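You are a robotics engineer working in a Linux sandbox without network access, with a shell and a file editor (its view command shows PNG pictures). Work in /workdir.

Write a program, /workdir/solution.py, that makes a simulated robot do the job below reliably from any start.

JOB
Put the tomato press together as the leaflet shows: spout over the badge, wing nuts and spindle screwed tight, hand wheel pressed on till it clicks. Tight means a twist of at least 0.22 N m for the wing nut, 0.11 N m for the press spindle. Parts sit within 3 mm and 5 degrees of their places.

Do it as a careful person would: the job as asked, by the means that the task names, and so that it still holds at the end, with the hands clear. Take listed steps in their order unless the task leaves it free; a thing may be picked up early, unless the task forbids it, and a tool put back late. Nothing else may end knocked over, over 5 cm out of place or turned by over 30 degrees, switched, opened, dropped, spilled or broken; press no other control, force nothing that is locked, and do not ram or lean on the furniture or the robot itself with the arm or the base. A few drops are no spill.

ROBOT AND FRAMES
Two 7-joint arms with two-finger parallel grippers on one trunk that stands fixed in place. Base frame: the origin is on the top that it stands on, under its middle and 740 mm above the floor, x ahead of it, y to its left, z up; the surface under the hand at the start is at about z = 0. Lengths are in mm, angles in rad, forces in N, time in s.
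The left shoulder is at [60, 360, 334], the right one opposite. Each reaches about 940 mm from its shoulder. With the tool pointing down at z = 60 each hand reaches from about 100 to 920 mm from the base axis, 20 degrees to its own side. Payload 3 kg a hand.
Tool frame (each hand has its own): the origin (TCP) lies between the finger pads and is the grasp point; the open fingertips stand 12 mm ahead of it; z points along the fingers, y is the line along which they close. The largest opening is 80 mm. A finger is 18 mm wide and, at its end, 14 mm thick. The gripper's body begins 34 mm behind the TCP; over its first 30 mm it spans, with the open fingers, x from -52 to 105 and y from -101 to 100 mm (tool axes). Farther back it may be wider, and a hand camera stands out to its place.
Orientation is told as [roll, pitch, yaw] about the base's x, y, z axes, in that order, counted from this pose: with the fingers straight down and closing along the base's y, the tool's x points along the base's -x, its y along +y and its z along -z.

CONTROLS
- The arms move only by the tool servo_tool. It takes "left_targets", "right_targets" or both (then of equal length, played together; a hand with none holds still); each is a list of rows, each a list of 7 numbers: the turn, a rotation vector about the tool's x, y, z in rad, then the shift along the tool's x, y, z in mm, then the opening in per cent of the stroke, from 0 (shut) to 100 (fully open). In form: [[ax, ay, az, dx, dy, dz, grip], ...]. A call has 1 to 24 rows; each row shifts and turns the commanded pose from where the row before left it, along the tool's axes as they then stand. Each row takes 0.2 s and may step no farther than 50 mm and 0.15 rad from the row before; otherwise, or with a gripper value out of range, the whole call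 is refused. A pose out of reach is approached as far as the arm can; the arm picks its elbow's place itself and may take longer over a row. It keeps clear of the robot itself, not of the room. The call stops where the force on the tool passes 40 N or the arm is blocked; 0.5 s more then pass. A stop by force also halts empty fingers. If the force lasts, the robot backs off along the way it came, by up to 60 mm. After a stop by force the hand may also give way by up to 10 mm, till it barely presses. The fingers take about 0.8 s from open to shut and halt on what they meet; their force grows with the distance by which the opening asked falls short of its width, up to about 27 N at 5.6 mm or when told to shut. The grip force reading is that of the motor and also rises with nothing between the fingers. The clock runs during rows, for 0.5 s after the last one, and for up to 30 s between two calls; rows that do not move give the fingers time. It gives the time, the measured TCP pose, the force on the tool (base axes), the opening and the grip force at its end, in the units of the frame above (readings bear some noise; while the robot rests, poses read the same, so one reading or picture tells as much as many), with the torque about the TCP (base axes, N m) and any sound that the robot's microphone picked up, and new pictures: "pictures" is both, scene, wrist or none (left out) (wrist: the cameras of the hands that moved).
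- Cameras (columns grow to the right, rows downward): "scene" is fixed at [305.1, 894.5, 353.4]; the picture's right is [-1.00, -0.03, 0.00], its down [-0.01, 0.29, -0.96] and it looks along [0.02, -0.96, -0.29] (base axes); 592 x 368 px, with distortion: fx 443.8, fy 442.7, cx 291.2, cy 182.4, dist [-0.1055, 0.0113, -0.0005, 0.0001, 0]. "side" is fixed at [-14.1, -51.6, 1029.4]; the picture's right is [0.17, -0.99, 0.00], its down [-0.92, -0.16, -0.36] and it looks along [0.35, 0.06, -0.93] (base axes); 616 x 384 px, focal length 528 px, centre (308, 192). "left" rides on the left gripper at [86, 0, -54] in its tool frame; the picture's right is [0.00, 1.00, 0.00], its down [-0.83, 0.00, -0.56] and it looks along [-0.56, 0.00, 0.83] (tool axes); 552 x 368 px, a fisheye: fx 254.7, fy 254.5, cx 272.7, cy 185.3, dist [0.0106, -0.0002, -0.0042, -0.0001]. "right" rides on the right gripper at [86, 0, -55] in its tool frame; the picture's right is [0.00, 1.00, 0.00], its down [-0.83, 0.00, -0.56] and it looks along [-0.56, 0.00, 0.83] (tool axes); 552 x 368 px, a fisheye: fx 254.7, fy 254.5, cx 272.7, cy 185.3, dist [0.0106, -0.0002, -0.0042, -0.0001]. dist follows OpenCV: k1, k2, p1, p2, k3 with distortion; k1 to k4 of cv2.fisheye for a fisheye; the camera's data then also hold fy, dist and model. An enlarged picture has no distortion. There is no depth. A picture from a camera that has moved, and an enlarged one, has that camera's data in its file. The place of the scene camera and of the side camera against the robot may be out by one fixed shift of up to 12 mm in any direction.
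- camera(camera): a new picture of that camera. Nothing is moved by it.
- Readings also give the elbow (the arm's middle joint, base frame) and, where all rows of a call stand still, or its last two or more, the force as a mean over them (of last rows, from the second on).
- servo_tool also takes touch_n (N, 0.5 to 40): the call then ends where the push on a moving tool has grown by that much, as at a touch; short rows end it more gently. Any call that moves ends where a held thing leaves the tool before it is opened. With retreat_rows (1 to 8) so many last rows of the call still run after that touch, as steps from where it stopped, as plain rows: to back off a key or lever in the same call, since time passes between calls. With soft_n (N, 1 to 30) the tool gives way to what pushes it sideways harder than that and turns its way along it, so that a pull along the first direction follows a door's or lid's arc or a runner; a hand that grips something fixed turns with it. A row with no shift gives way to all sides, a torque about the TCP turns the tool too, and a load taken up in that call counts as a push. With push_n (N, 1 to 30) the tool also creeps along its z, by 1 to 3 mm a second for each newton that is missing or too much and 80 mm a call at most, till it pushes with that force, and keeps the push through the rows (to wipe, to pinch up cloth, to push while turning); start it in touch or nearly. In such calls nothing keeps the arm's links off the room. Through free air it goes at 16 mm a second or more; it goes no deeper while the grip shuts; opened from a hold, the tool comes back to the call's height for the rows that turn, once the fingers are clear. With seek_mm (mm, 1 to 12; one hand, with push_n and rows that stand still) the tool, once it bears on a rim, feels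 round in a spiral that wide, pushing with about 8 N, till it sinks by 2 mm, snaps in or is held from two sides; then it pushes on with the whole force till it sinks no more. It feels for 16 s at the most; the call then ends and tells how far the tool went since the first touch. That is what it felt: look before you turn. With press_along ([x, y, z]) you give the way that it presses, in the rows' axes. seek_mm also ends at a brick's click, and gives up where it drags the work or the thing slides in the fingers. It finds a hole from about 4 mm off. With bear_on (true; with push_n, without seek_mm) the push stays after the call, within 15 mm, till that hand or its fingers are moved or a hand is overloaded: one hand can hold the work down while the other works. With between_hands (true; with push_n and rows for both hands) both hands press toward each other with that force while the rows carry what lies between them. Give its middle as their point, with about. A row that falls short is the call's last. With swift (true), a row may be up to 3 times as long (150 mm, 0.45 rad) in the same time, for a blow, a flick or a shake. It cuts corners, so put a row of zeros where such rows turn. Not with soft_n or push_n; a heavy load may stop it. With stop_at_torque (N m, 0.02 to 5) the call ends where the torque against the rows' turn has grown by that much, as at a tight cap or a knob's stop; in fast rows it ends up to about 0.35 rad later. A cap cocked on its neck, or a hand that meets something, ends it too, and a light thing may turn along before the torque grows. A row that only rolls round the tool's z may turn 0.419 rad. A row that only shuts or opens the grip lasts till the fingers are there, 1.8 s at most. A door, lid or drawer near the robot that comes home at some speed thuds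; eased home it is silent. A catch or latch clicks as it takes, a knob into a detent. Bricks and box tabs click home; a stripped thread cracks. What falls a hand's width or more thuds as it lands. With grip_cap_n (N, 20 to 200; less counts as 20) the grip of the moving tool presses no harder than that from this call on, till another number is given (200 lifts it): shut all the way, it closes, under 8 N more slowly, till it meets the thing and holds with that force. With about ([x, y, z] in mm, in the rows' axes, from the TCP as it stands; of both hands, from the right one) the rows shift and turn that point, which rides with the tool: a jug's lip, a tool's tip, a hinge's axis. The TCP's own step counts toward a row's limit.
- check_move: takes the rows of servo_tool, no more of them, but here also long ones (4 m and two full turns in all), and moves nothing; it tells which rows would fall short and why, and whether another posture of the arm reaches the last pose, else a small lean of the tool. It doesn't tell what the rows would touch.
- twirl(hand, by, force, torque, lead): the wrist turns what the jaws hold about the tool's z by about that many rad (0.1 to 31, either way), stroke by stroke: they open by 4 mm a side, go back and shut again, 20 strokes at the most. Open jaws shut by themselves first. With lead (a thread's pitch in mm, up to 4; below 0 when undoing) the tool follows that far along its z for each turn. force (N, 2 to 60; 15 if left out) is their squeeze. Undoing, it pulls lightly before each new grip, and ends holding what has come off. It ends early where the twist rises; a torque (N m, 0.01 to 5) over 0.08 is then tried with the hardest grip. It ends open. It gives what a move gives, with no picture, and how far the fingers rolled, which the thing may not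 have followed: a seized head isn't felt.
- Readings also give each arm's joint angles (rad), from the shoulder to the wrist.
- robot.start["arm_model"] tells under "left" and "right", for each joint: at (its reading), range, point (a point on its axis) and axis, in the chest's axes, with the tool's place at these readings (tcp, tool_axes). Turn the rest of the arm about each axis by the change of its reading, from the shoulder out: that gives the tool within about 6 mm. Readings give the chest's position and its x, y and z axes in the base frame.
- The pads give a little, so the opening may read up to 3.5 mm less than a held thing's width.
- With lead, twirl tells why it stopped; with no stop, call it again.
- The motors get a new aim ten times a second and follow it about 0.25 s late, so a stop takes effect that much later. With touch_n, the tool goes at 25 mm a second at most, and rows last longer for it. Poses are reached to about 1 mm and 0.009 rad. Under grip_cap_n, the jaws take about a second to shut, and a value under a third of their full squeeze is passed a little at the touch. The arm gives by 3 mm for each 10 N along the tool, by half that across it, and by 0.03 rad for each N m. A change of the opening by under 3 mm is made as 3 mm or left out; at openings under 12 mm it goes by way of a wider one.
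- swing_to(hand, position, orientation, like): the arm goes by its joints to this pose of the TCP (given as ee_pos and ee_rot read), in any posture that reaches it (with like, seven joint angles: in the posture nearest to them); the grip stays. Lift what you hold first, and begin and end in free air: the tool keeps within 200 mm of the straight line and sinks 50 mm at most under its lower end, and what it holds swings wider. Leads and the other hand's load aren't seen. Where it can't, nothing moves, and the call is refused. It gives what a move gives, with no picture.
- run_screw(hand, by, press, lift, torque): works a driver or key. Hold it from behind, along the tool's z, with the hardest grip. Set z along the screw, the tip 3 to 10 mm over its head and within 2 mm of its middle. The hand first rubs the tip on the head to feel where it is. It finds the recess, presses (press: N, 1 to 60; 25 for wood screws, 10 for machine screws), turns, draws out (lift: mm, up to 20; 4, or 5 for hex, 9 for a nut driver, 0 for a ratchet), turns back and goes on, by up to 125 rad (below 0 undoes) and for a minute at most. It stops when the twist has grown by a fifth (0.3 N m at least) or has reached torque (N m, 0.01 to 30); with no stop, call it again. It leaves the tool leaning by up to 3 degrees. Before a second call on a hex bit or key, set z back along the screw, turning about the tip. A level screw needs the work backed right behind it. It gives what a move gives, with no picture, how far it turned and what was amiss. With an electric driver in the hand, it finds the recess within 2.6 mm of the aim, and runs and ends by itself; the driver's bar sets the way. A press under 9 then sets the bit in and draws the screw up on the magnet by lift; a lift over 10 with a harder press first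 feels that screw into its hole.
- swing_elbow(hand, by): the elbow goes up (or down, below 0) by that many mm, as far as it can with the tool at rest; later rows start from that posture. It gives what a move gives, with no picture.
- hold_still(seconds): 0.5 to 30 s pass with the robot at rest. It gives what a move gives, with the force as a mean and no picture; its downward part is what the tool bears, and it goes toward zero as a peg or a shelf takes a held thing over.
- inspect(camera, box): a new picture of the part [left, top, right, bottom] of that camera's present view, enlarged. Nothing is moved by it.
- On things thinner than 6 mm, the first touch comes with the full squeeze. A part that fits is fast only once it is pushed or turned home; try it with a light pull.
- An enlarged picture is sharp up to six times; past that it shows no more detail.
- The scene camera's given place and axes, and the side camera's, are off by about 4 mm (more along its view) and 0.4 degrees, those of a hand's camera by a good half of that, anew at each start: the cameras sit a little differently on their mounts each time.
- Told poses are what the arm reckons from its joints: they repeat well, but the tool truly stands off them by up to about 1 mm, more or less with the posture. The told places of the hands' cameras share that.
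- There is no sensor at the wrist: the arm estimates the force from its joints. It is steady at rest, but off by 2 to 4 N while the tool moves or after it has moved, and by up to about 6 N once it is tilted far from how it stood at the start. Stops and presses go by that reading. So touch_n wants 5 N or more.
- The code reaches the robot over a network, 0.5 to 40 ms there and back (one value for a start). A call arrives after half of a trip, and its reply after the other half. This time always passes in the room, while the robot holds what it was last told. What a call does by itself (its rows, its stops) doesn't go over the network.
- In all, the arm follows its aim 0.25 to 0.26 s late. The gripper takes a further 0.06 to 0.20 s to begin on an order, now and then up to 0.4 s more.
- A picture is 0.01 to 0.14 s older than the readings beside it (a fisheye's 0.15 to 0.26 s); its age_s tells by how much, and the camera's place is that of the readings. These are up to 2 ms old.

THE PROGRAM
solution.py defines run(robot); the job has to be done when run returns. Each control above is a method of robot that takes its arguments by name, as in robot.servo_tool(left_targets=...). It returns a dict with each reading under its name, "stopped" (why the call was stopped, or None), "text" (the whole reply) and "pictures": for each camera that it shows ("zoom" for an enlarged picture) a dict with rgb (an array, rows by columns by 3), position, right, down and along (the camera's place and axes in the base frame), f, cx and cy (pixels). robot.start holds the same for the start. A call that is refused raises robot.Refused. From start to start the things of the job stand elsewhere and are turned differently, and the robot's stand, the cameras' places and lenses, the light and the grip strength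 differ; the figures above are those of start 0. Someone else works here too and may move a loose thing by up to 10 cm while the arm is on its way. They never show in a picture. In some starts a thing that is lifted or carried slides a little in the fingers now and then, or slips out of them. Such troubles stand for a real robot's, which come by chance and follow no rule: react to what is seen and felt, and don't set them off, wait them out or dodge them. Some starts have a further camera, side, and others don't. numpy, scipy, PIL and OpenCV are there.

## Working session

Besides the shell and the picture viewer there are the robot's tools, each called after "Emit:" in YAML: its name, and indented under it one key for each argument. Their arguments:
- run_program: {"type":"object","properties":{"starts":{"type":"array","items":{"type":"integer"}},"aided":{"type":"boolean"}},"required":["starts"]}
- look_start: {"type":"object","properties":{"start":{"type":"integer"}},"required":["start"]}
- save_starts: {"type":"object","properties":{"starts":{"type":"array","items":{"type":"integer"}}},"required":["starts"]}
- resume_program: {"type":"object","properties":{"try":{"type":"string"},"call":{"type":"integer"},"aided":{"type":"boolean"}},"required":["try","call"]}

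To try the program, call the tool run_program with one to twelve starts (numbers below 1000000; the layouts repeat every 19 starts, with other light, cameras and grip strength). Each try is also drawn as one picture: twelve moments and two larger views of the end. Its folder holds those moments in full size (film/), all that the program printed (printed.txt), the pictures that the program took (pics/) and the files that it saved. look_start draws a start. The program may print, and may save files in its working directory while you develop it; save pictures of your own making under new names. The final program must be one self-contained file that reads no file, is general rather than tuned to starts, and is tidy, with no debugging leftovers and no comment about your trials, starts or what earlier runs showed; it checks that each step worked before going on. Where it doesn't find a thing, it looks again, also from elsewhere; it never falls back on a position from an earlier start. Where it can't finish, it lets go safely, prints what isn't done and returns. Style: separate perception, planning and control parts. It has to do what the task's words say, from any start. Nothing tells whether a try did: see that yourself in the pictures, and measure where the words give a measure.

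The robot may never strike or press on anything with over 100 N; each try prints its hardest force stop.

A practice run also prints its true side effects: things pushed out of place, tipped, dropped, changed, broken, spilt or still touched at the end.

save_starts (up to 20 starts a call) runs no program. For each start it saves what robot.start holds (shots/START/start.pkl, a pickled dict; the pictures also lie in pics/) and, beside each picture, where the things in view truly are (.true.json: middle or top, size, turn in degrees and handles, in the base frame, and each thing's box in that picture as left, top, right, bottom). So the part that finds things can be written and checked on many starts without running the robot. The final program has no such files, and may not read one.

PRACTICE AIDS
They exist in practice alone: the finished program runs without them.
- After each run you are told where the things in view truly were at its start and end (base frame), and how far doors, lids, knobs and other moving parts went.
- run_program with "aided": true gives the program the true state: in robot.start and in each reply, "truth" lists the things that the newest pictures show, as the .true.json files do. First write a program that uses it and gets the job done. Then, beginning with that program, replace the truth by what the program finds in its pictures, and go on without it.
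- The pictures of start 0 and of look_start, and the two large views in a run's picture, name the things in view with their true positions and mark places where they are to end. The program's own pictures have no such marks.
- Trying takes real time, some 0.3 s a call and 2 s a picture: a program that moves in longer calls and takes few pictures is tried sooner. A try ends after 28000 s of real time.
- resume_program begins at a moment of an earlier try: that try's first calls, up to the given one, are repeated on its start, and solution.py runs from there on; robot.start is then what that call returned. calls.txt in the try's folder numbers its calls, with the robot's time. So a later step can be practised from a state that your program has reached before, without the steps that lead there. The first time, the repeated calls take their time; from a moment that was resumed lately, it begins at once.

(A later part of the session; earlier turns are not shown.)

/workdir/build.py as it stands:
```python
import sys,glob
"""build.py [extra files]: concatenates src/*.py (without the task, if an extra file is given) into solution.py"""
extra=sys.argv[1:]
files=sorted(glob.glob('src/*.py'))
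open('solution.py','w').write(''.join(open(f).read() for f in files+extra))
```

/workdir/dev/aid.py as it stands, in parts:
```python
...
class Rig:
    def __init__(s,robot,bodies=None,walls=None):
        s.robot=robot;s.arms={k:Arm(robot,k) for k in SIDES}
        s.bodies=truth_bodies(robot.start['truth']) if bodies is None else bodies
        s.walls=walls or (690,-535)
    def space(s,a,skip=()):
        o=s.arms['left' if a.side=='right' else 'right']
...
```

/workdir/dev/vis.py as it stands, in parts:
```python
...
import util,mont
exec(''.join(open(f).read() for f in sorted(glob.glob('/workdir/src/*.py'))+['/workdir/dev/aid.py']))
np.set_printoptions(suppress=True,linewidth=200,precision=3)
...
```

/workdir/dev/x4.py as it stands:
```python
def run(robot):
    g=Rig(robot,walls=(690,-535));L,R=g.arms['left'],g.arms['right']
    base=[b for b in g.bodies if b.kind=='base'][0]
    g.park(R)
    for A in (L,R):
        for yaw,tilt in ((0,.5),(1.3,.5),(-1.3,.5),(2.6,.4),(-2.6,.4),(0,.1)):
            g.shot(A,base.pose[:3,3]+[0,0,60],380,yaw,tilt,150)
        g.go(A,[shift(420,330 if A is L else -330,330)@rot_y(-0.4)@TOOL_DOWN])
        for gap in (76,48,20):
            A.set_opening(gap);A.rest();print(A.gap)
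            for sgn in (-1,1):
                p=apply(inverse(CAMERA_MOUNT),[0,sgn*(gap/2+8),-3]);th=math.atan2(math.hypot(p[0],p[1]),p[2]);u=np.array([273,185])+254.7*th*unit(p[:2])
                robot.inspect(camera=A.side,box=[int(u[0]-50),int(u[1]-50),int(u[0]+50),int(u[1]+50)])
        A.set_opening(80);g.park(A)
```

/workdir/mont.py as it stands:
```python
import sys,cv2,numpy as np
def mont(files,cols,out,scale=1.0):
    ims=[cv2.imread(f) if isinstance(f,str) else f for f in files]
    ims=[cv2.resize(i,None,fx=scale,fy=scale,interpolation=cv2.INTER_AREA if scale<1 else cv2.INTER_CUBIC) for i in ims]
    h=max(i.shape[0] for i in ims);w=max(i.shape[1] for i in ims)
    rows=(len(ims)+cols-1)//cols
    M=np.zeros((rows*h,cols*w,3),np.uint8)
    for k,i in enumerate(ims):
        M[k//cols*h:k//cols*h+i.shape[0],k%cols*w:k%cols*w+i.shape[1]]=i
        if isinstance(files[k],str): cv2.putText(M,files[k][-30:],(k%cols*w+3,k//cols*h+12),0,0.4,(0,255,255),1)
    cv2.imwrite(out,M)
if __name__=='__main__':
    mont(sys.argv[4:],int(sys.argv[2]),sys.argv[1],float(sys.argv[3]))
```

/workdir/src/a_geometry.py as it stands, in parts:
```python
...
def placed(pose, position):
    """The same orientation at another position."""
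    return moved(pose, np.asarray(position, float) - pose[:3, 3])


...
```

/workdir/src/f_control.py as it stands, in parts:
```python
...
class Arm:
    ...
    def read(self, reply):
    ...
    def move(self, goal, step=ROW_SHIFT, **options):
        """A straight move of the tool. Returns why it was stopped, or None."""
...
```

Emit:
run_program:
  starts: [4,7]
  aided: true

```text
start 4: the program crashed; ended at 0 s after 0 calls; force stops 0; side effects: none; picture: runs/010_start4/film.png
truly, at the start (base frame, mm): press base middle [297.0, 57.0, 78.0], turned -95.0 degrees; juice basin middle [401.0, 410.0, 21.0], turned -90.0 degrees; draining disc middle [257.0, 415.0, 19.0], turned -90.0 degrees; pierced drum middle [415.0, 255.0, 41.0], turned -90.0 degrees; pressing plate middle [270.0, 260.0, 40.0], turned -90.0 degrees; thrust button middle [205.0, -130.0, 12.0], turned 98.0 degrees; press crossbar middle [430.0, -200.0, 20.0], turned -90.0 degrees; column sleeve middle [360.0, -100.0, 63.0], turned -90.0 degrees; washer middle [270.0, -95.0, 18.0], turned -90.0 degrees; column sleeve middle [360.0, -155.0, 63.0], turned -90.0 degrees; washer middle [270.0, -145.0, 18.0], turned -90.0 degrees; wing nut middle [226.0, -172.0, 16.0], turned 0.0 degrees; wing nut middle [310.0, -250.0, 16.0], turned -136.0 degrees; press spindle middle [232.0, -210.0, 20.0], turned -165.0 degrees; hand wheel middle [337.0, -328.0, 22.0], turned -112.0 degrees; press leaflet middle [614.0, 76.0, 133.0], turned -95.0 degrees
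truly, at the end (base frame, mm): press base middle [297.0, 57.0, 78.0], turned -95.0 degrees; juice basin middle [401.0, 410.0, 21.0], turned -90.0 degrees; draining disc middle [257.0, 415.0, 19.0], turned -90.0 degrees; pierced drum middle [415.0, 255.0, 41.0], turned -90.0 degrees; pressing plate middle [270.0, 260.0, 40.0], turned -90.0 degrees; thrust button middle [205.0, -130.0, 12.0], turned 98.0 degrees; press crossbar middle [430.0, -200.0, 20.0], turned -90.0 degrees; column sleeve middle [360.0, -100.0, 63.0], turned -90.0 degrees; washer middle [270.0, -95.0, 18.0], turned -90.0 degrees; column sleeve middle [360.0, -155.0, 63.0], turned -90.0 degrees; washer middle [270.0, -145.0, 18.0], turned -90.0 degrees; wing nut middle [226.0, -172.0, 16.0], turned 0.0 degrees; wing nut middle [310.0, -250.0, 16.0], turned -136.0 degrees; press spindle middle [232.0, -210.0, 20.0], turned -165.0 degrees; hand wheel middle [337.0, -328.0, 22.0], turned -112.0 degrees; press leaflet middle [614.0, 76.0, 133.0], turned -95.0 degrees
Traceback (most recent call last):
  File "solution.py", line 897, in run
    g.park(R)
    ~~~~~~^^^
  File "solution.py", line 882, in park
    s.goj(a,np.array([0.0,-0.75,0,2.35,0,1.54,0]) if a.side=='right' else np.array([-0.6,-0.75,0,2.35,0,1.54,0]))
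    ~~~~~^^^^^^^^^^^^^^^^^^^^^^^^^^^^^^^^^^^^^^^^^^^^^^^^^^^^^^^^^^^^^^^^^^^^^^^^^^^^^^^^^^^^^^^^^^^^^^^^^^^^^^^^
  File "solution.py", line 870, in goj
    if path is None: raise Trouble('no path')
                     ^^^^^^^^^^^^^^^^^^^^^^^^
<run_path>.Trouble: no path

start 7: the program crashed; ended at 0 s after 0 calls; force stops 0; side effects: none; picture: runs/010_start7/film.png
truly, at the start (base frame, mm): press base middle [283.0, 59.0, 78.0], turned -88.0 degrees; juice basin middle [484.0, 405.0, 21.0], turned 106.0 degrees; draining disc middle [301.0, 434.0, 19.0], turned -63.0 degrees; pierced drum middle [436.0, 207.0, 41.0], turned 59.0 degrees; pressing plate middle [282.0, 279.0, 40.0], turned -72.0 degrees; thrust button middle [249.0, -325.0, 15.0], turned -126.0 degrees; press crossbar middle [441.0, -321.0, 20.0], turned -101.0 degrees; column sleeve middle [360.0, -100.0, 63.0], turned -90.0 degrees; washer middle [270.0, -95.0, 18.0], turned -90.0 degrees; column sleeve middle [360.0, -155.0, 63.0], turned -90.0 degrees; washer middle [270.0, -145.0, 18.0], turned -90.0 degrees; wing nut middle [315.0, -149.0, 16.0], turned -75.0 degrees; wing nut middle [418.0, -138.0, 16.0], turned 116.0 degrees; press spindle middle [246.0, -246.0, 20.0], turned -41.0 degrees; hand wheel middle [332.0, -346.0, 14.0], turned -73.0 degrees; press leaflet middle [623.0, 26.0, 133.0], turned -91.0 degrees
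truly, at the end (base frame, mm): press base middle [283.0, 59.0, 78.0], turned -88.0 degrees; juice basin middle [484.0, 405.0, 21.0], turned 106.0 degrees; draining disc middle [301.0, 434.0, 19.0], turned -63.0 degrees; pierced drum middle [436.0, 207.0, 41.0], turned 59.0 degrees; pressing plate middle [282.0, 279.0, 40.0], turned -72.0 degrees; thrust button middle [249.0, -325.0, 15.0], turned -126.0 degrees; press crossbar middle [441.0, -321.0, 20.0], turned -101.0 degrees; column sleeve middle [360.0, -100.0, 63.0], turned -90.0 degrees; washer middle [270.0, -95.0, 18.0], turned -90.0 degrees; column sleeve middle [360.0, -155.0, 63.0], turned -90.0 degrees; washer middle [270.0, -145.0, 18.0], turned -90.0 degrees; wing nut middle [315.0, -149.0, 16.0], turned -75.0 degrees; wing nut middle [418.0, -138.0, 16.0], turned 116.0 degrees; press spindle middle [246.0, -246.0, 20.0], turned -41.0 degrees; hand wheel middle [332.0, -346.0, 14.0], turned -73.0 degrees; press leaflet middle [623.0, 26.0, 133.0], turned -91.0 degrees
Traceback (most recent call last):
  File "solution.py", line 897, in run
    g.park(R)
    ~~~~~~^^^
  File "solution.py", line 882, in park
    s.goj(a,np.array([0.0,-0.75,0,2.35,0,1.54,0]) if a.side=='right' else np.array([-0.6,-0.75,0,2.35,0,1.54,0]))
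    ~~~~~^^^^^^^^^^^^^^^^^^^^^^^^^^^^^^^^^^^^^^^^^^^^^^^^^^^^^^^^^^^^^^^^^^^^^^^^^^^^^^^^^^^^^^^^^^^^^^^^^^^^^^^^
  File "solution.py", line 870, in goj
    if path is None: raise Trouble('no path')
                     ^^^^^^^^^^^^^^^^^^^^^^^^
<run_path>.Trouble: no path
```

```bash
cd /workdir; R=$(ls -d runs/* | tail -1); ls $R/pics/*zoom.png | wc -l; python3 mont.py v/a.png 3 1.1 $(ls $R/pics/*zoom.png | tail -6)
```

```text
0ls: cannot access 'runs/010_start7/pics/*zoom.png': No such file or directory
ls: cannot access 'runs/010_start7/pics/*zoom.png': No such file or directory
Traceback (most recent call last):
  File "/workdir/mont.py", line 13, in <module>
    mont(sys.argv[4:],int(sys.argv[2]),sys.argv[1],float(sys.argv[3]))
    ~~~~^^^^^^^^^^^^^^^^^^^^^^^^^^^^^^^^^^^^^^^^^^^^^^^^^^^^^^^^^^^^^^
  File "/workdir/mont.py", line 5, in mont
    h=max(i.shape[0] for i in ims);w=max(i.shape[1] for i in ims)
ValueError: max() iterable argument is empty
```

View /workdir/v/a.png

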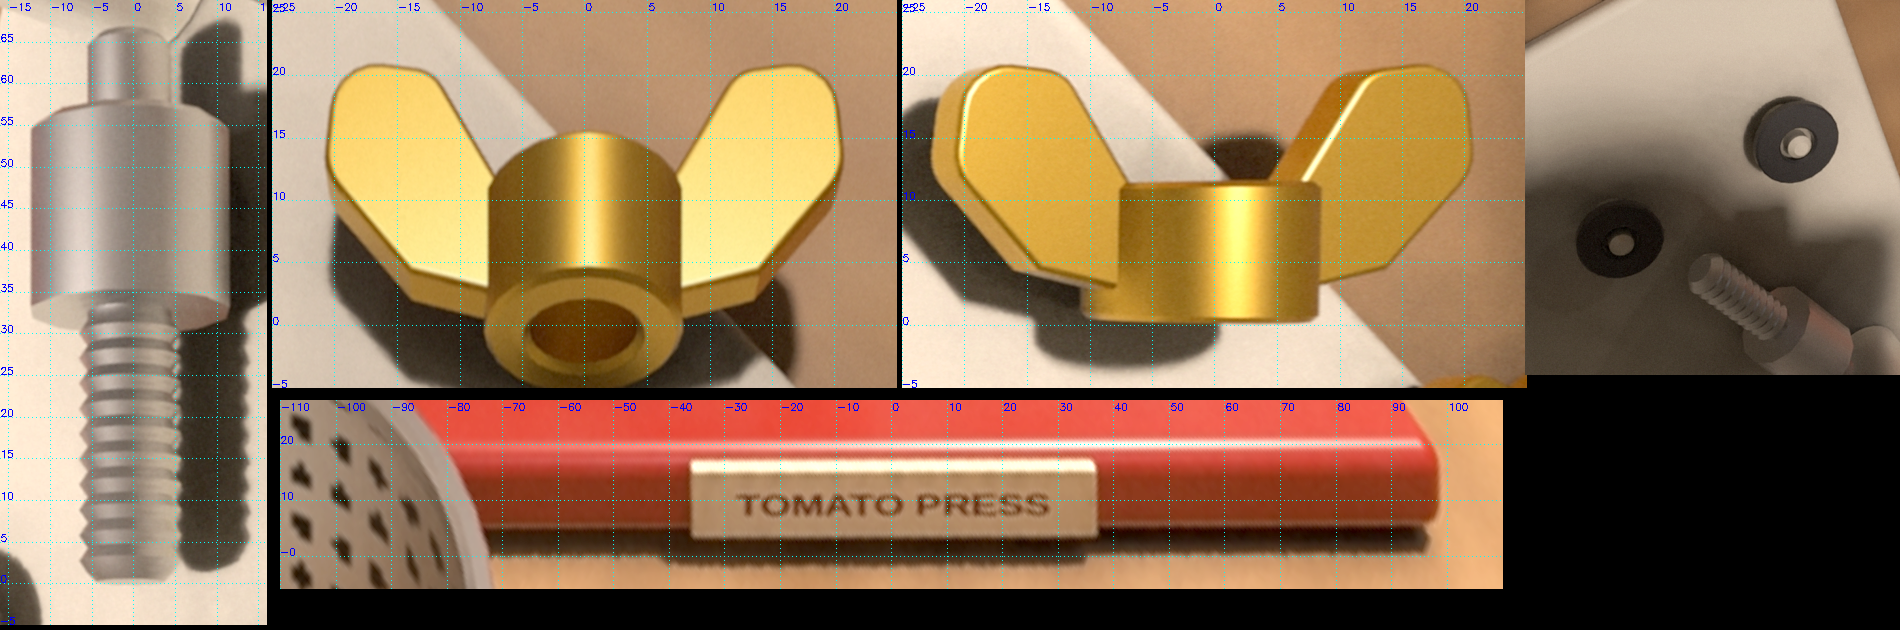

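```bash
cd /workdir; python3 - <<'E'
s=open('dev/aid.py').read()
s=s.replace("        s.walls=walls or (690,-535)\n","""        sl=max((b.middle for b in s.bodies if b.kind=='sleeve'),key=lambda p:p[1])
        s.walls=walls or (740+sl[0]-360,-635+sl[1]+150)
        if robot.start['t']<0.1:
            for a in s.arms.values(): a.move(placed(a.pose,[430,a.pose[1,3],370]))
""")
open('dev/aid.py','w').write(s)
E
sed -i 's/Rig(robot,walls=(690,-535))/Rig(robot)/' dev/x4.py; python3 build.py dev/aid.py dev/x4.py
```

```text
(no output)
```

Emit:
run_program:
  starts: [4,7]
  aided: true

```text
start 4: the program ran to its end; ended at 74 s after 72 calls; force stops 0; side effects: none; picture: runs/011_start4/film.png
truly, at the start (base frame, mm): press base middle [297.0, 57.0, 78.0], turned -95.0 degrees; juice basin middle [401.0, 410.0, 21.0], turned -90.0 degrees; draining disc middle [257.0, 415.0, 19.0], turned -90.0 degrees; pierced drum middle [415.0, 255.0, 41.0], turned -90.0 degrees; pressing plate middle [270.0, 260.0, 40.0], turned -90.0 degrees; thrust button middle [205.0, -130.0, 12.0], turned 98.0 degrees; press crossbar middle [430.0, -200.0, 20.0], turned -90.0 degrees; column sleeve middle [360.0, -100.0, 63.0], turned -90.0 degrees; washer middle [270.0, -95.0, 18.0], turned -90.0 degrees; column sleeve middle [360.0, -155.0, 63.0], turned -90.0 degrees; washer middle [270.0, -145.0, 18.0], turned -90.0 degrees; wing nut middle [226.0, -172.0, 16.0], turned 0.0 degrees; wing nut middle [310.0, -250.0, 16.0], turned -136.0 degrees; press spindle middle [232.0, -210.0, 20.0], turned -165.0 degrees; hand wheel middle [337.0, -328.0, 22.0], turned -112.0 degrees; press leaflet middle [614.0, 76.0, 133.0], turned -95.0 degrees
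truly, at the end (base frame, mm): press base middle [297.0, 57.0, 78.0], turned -95.0 degrees; juice basin middle [401.0, 410.0, 21.0], turned -90.0 degrees; draining disc middle [257.0, 415.0, 19.0], turned -90.0 degrees; pierced drum middle [415.0, 255.0, 41.0], turned -90.0 degrees; pressing plate middle [270.0, 260.0, 40.0], turned -90.0 degrees; thrust button middle [205.0, -130.0, 12.0], turned 98.0 degrees; press crossbar middle [430.0, -200.0, 20.0], turned -90.0 degrees; column sleeve middle [360.0, -100.0, 63.0], turned -90.0 degrees; washer middle [270.0, -95.0, 18.0], turned -90.0 degrees; column sleeve middle [360.0, -155.0, 63.0], turned -90.0 degrees; washer middle [270.0, -145.0, 18.0], turned -90.0 degrees; wing nut middle [226.0, -172.0, 16.0], turned 0.0 degrees; wing nut middle [310.0, -250.0, 16.0], turned -136.0 degrees; press spindle middle [232.0, -210.0, 20.0], turned -165.0 degrees; hand wheel middle [337.0, -328.0, 22.0], turned -112.0 degrees
swing 1 0.84 dt 1.9 err [-0.07  0.    0.07  0.   -0.01 -0.    0.01]
76.0
48.0
20.0
swing 1 2.24 dt 3.8 err [ 0.05 -0.01 -0.06  0.    0.01 -0.   -0.01]
76.0
48.0
20.0

start 7: the program ran to its end; ended at 73 s after 72 calls; force stops 0; side effects: none; picture: runs/011_start7/film.png
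truly, at the start (base frame, mm): press base middle [283.0, 59.0, 78.0], turned -88.0 degrees; juice basin middle [484.0, 405.0, 21.0], turned 106.0 degrees; draining disc middle [301.0, 434.0, 19.0], turned -63.0 degrees; pierced drum middle [436.0, 207.0, 41.0], turned 59.0 degrees; pressing plate middle [282.0, 279.0, 40.0], turned -72.0 degrees; thrust button middle [249.0, -325.0, 15.0], turned -126.0 degrees; press crossbar middle [441.0, -321.0, 20.0], turned -101.0 degrees; column sleeve middle [360.0, -100.0, 63.0], turned -90.0 degrees; washer middle [270.0, -95.0, 18.0], turned -90.0 degrees; column sleeve middle [360.0, -155.0, 63.0], turned -90.0 degrees; washer middle [270.0, -145.0, 18.0], turned -90.0 degrees; wing nut middle [315.0, -149.0, 16.0], turned -75.0 degrees; wing nut middle [418.0, -138.0, 16.0], turned 116.0 degrees; press spindle middle [246.0, -246.0, 20.0], turned -41.0 degrees; hand wheel middle [332.0, -346.0, 14.0], turned -73.0 degrees; press leaflet middle [623.0, 26.0, 133.0], turned -91.0 degrees
truly, at the end (base frame, mm): press base middle [283.0, 59.0, 78.0], turned -88.0 degrees; juice basin middle [484.0, 405.0, 21.0], turned 106.0 degrees; draining disc middle [301.0, 434.0, 19.0], turned -63.0 degrees; pierced drum middle [436.0, 207.0, 41.0], turned 59.0 degrees; pressing plate middle [282.0, 279.0, 40.0], turned -72.0 degrees; thrust button middle [249.0, -325.0, 15.0], turned -126.0 degrees; press crossbar middle [441.0, -321.0, 20.0], turned -101.0 degrees; column sleeve middle [360.0, -100.0, 63.0], turned -90.0 degrees; washer middle [270.0, -95.0, 18.0], turned -90.0 degrees; column sleeve middle [360.0, -155.0, 63.0], turned -90.0 degrees; washer middle [270.0, -145.0, 18.0], turned -90.0 degrees; wing nut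 middle [315.0, -149.0, 16.0], turned -75.0 degrees; wing nut middle [418.0, -138.0, 16.0], turned 116.0 degrees; press spindle middle [246.0, -246.0, 20.0], turned -41.0 degrees; hand wheel middle [332.0, -346.0, 14.0], turned -73.0 degrees
75.9
47.9
20.1
75.9
47.9
20.1
```

```bash
cd /workdir; rm v/a.png; R=$(ls -d runs/* | tail -1); ls $R/pics/*zoom.png | wc -l; python3 mont.py v/a.png 3 1.1 $(ls $R/pics/*zoom.png | tail -6)
```

```text
24
```

View /workdir/v/a.png

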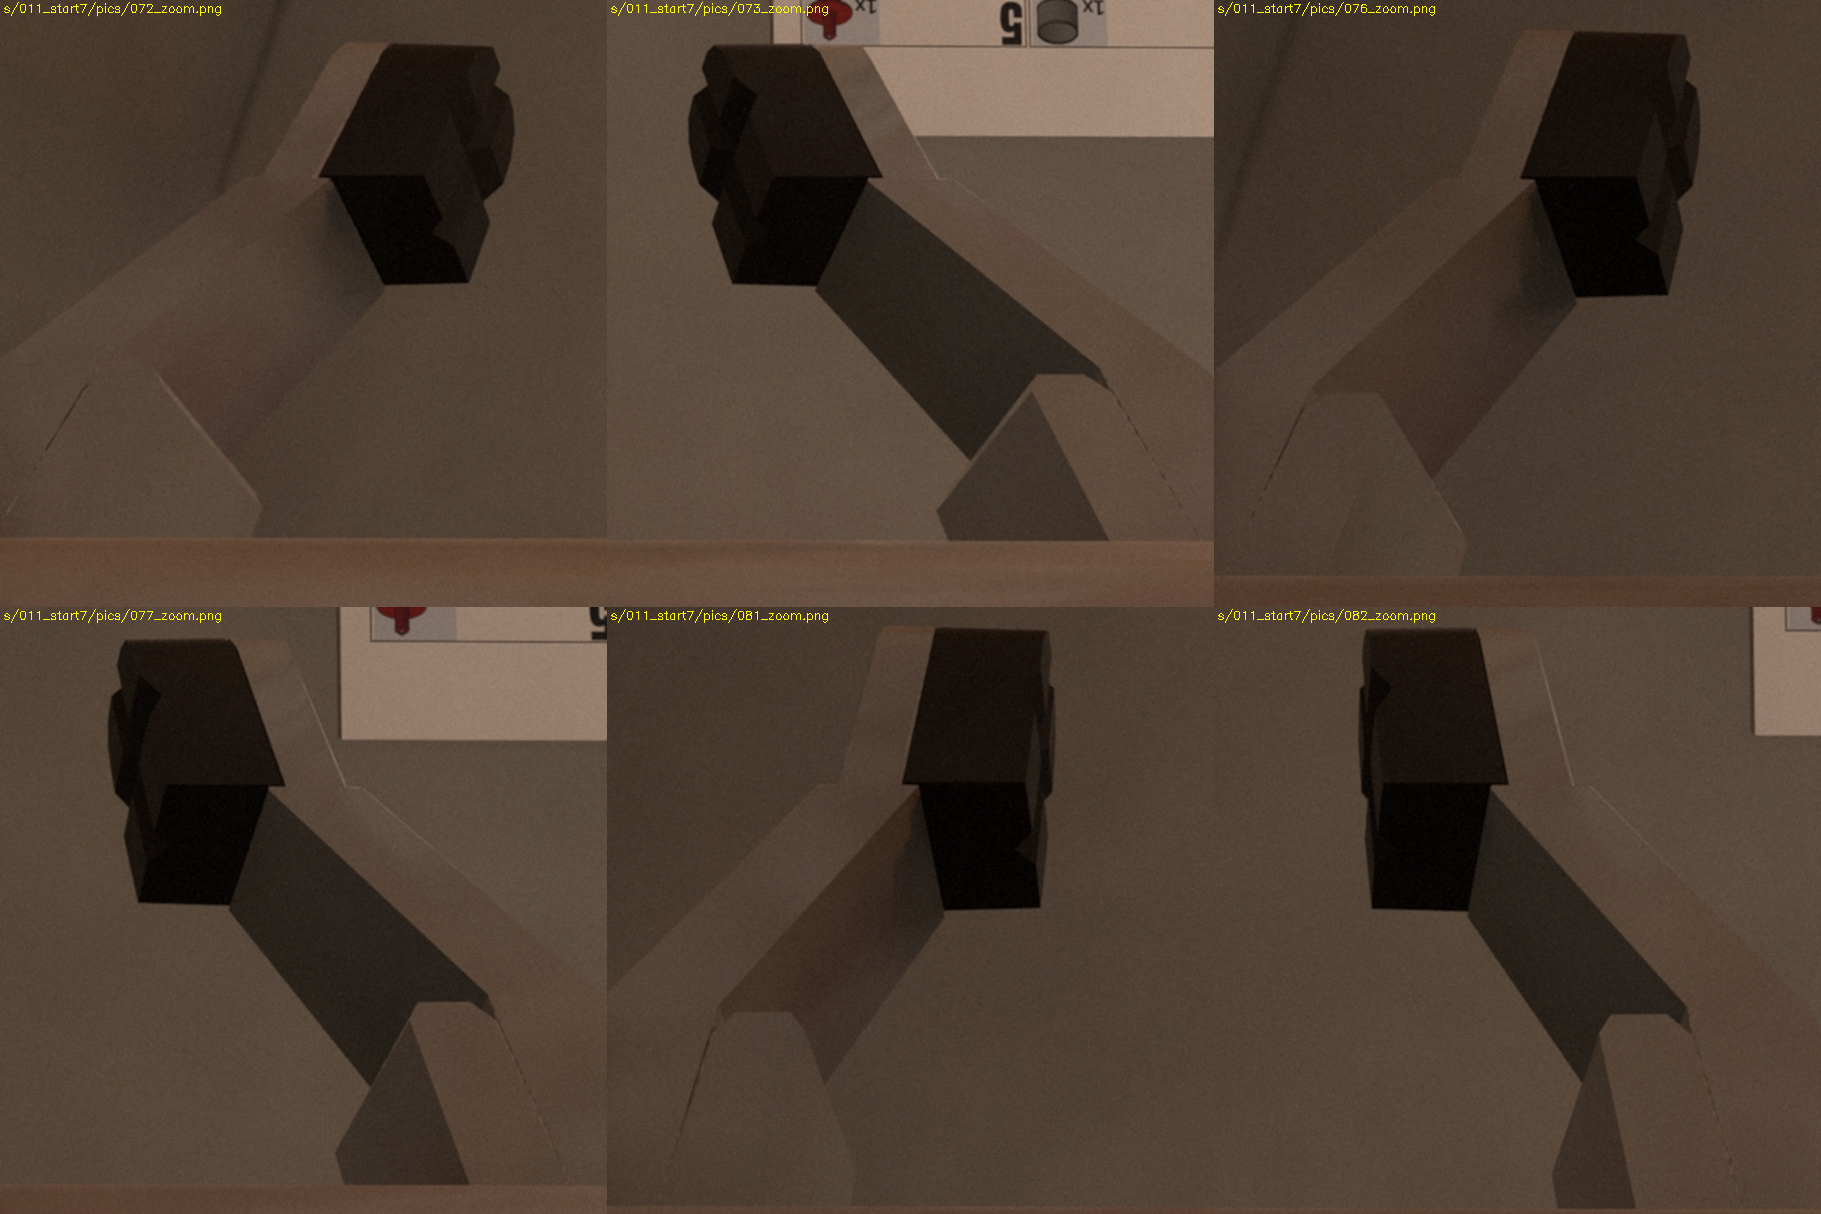

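```bash
cd /workdir && ls && wc -l src/*.py dev/*.py && cat src/a_geometry.py
```

```text
build.py
dev
mont.py
pics
runs
shots
solution.py
src
start0
tab.py
v
  228 src/a_geometry.py
   45 src/b_parts.py
  147 src/c_robot.py
  157 src/d_vision.py
  199 src/e_planning.py
   68 src/f_control.py
   52 dev/aid.py
   16 dev/fake.py
   49 dev/lib0.py
   17 dev/m1.py
   24 dev/m2.py
   47 dev/util.py
   56 dev/vis.py
   10 dev/x1.py
    6 dev/x2.py
   25 dev/x3.py
   14 dev/x4.py
 1160 total
import itertools
import math

import cv2
import numpy as np
from scipy.spatial.transform import Rotation


# ======================================================================================
# Geometry: rigid transforms (4 x 4 matrices, mm) and simple solids
# ======================================================================================

UP = np.array([0.0, 0.0, 1.0])


def shift(x=0.0, y=0.0, z=0.0):
    pose = np.eye(4)
    pose[:3, 3] = x, y, z
    return pose


def turn(vector):
    pose = np.eye(4)
    pose[:3, :3] = cv2.Rodrigues(np.asarray(vector, float))[0]
    return pose


def rot_x(angle):
    return turn([angle, 0.0, 0.0])


def rot_y(angle):
    return turn([0.0, angle, 0.0])


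def rot_z(angle):
    return turn([0.0, 0.0, angle])


def inverse(pose):
    result = np.eye(4)
    result[:3, :3] = pose[:3, :3].T
    result[:3, 3] = -pose[:3, :3].T @ pose[:3, 3]
    return result


def apply(pose, points):
    return np.asarray(points, float) @ pose[:3, :3].T + pose[:3, 3]


def moved(pose, offset):
    """The pose shifted along the base axes."""
    return shift(*offset) @ pose


def placed(pose, position):
    """The same orientation at another position."""
    return moved(pose, np.asarray(position, float) - pose[:3, 3])


def unit(vectors):
    vectors = np.asarray(vectors, float)
    return vectors / np.maximum(np.linalg.norm(vectors, axis=-1, keepdims=True), 1e-9)


def rotation_vector(pose):
    return Rotation.from_matrix(pose[:3, :3]).as_rotvec()


def turn_between(start, end):
    """The shortest turn that takes one direction into another."""
    axis = np.cross(start, end)
    if np.linalg.norm(axis) < 1e-9:
        return np.eye(4) if np.dot(start, end) > 0 else rot_x(math.pi)
    return turn(unit(axis) * math.atan2(np.linalg.norm(axis), np.dot(start, end)))


def tilt_of(pose):
    return math.acos(np.clip(pose[2, 2], -1.0, 1.0))


def yaw_of(pose):
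    return math.atan2(pose[1, 0], pose[0, 0])


def wrap(angle, period=2 * math.pi):
    return (angle + period / 2) % period - period / 2


def circle_of(count):
    return np.arange(count) * 2 * math.pi / count


def spaced(start, end, step):
    """Points from start to end, both included, at most one step apart."""
    length = np.linalg.norm(np.subtract(end, start))
    return np.linspace(start, end, int(math.ceil(length / step)) + 1)


def blend(start, end, share):
    """The pose that lies a share of the straight way from start to end."""
    part_turn = turn(rotation_vector(inverse(start) @ end) * share)
    return placed(start @ part_turn, start[:3, 3] + share * (end[:3, 3] - start[:3, 3]))


class Round:
    """A cylinder, cone or tube about a line parallel to z."""

    def __init__(self, radius, low, high, bore=0.0, top_radius=None, frame=None):
        self.radius, self.low, self.high, self.bore = radius, low, high, bore
        self.top_radius = radius if top_radius is None else top_radius
        self.frame = np.eye(4) if frame is None else frame

    def radius_at(self, z):
        return self.radius + (self.top_radius - self.radius) * (z - self.low) / (self.high - self.low)

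    def contains(self, points, inset):
        r, z = np.hypot(points[..., 0], points[..., 1]), points[..., 2]
        inside = (z > self.low - 1e-3) & (z < self.high + 1e-3) & (r < self.radius_at(z) - inset)
        return inside & (r > self.bore + inset) if self.bore else inside

    def surface(self, step):
        rings = [(self.radius_at(z), z) for z in spaced(self.low, self.high, step)]
        for z in (self.low, self.high):
            rings += [(r, z) for r in spaced(self.bore, self.radius_at(z), step)[:-1]]
        points = []
        for r, z in rings:
            angles = circle_of(max(1, int(math.ceil(2 * math.pi * r / step))))
            points.append(np.c_[r * np.cos(angles), r * np.sin(angles), np.full(len(angles), z)])
        return np.concatenate(points)

    def edges(self, eye, step):
        """Points and tangents of the rims and of the two outlines as seen from the eye."""
        rims = [(self.radius, self.low), (self.top_radius, self.high)]
        rims += [(self.bore, self.low), (self.bore, self.high)] if self.bore else []
        points, tangents = [], []
        for r, z in rims:
            angles = circle_of(max(8, int(2 * math.pi * r / step)))
            c, s, zero = np.cos(angles), np.sin(angles), np.zeros(len(angles))
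            points.append(np.c_[r * c, r * s, zero + z])
            tangents.append(np.c_[-s, c, zero])
        reach = math.hypot(eye[0], eye[1])
        if reach > abs(self.radius_at(eye[2])) and self.high - self.low > step:
            for side in (-1, 1):
                angle = math.atan2(eye[1], eye[0]) + side * math.acos(self.radius_at(eye[2]) / reach)
                ends = [[r * math.cos(angle), r * math.sin(angle), z] for r, z in rims[:2]]
                line = spaced(ends[0], ends[1], step)
                points.append((line[1:] + line[:-1]) / 2)
                tangents.append(np.tile(unit(line[1] - line[0]), (len(line) - 1, 1)))
        return np.concatenate(points), np.concatenate(tangents)


class Prism:
    """A convex polygon (counter-clockwise) drawn out along z."""

    def __init__(self, outline, low, high, frame=None):
        self.outline, self.low, self.high = np.array(outline, float), low, high
        self.frame = np.eye(4) if frame is None else frame
        self.sides = list(zip(self.outline, np.roll(self.outline, -1, axis=0)))
        self.normals = unit([[b[1] - a[1], a[0] - b[0]] for a, b in self.sides])
        self.offsets = (self.normals * self.outline).sum(1)

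    def contains(self, points, inset):
        z = points[..., 2]
        within = (points[..., :2] @ self.normals.T < self.offsets - inset).all(-1)
        return within & (z > self.low + inset) & (z < self.high - inset)

    def surface(self, step):
        border = np.concatenate([spaced(a, b, step)[:-1] for a, b in self.sides])
        points = [np.c_[border, np.full(len(border), z)] for z in spaced(self.low, self.high, step)]
        axes = [spaced(a, b, step) for a, b in zip(self.outline.min(0), self.outline.max(0))]
        grid = np.stack(np.meshgrid(*axes), -1).reshape(-1, 2)
        grid = grid[(grid @ self.normals.T < self.offsets - 0.1).all(-1)]
        points += [np.c_[grid, np.full(len(grid), z)] for z in (self.low, self.high)]
        return np.concatenate(points)

    def edges(self, eye, step):
        lines = [([*a, z], [*b, z]) for a, b in self.sides for z in (self.low, self.high)]
        lines += [([*a, self.low], [*a, self.high]) for a in self.outline]
        points, tangents = [], []
        for a, b in lines:
            line = spaced(a, b, step)
            points.append((line[1:] + line[:-1]) / 2)
            tangents.append(np.tile(unit(line[1] - line[0]), (len(line) - 1, 1)))
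        return np.concatenate(points), np.concatenate(tangents)


def box(x0, x1, y0, y1, low, high, frame=None):
    return Prism([(x0, y0), (x1, y0), (x1, y1), (x0, y1)], low, high, frame)


def profile_xz(outline, half_width):
    """A prism whose outline is given in the x-z plane."""
    return Prism(outline, -half_width, half_width, rot_x(math.pi / 2))


class Shape:
    """A union of solids."""

    def __init__(self, *solids):
        self.solids = solids
        self._surfaces = {}
        points = self.surface(6.0)
        self.low, self.high = points.min(0), points.max(0)
        self.middle = (self.low + self.high) / 2
        self.reach = np.linalg.norm(points - self.middle, axis=1).max()

    def surface(self, step):
        if step not in self._surfaces:
            self._surfaces[step] = np.concatenate([apply(s.frame, s.surface(step)) for s in self.solids])
        return self._surfaces[step]

    def contains(self, points, inset=0.0):
        near = ((points > self.low - 1) & (points < self.high + 1)).all(-1)
        chosen = points[near]
        inside = np.zeros(len(chosen), bool)
        for solid in self.solids:
            inside |= solid.contains(apply(inverse(solid.frame), chosen), inset)
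        near[near] = inside
        return near

    def edges(self, eye, step):
        points, tangents = [], []
        for solid in self.solids:
            p, t = solid.edges(apply(inverse(solid.frame), eye), step)
            points.append(apply(solid.frame, p))
            tangents.append(t @ solid.frame[:3, :3].T)
        return np.concatenate(points), np.concatenate(tangents)
```

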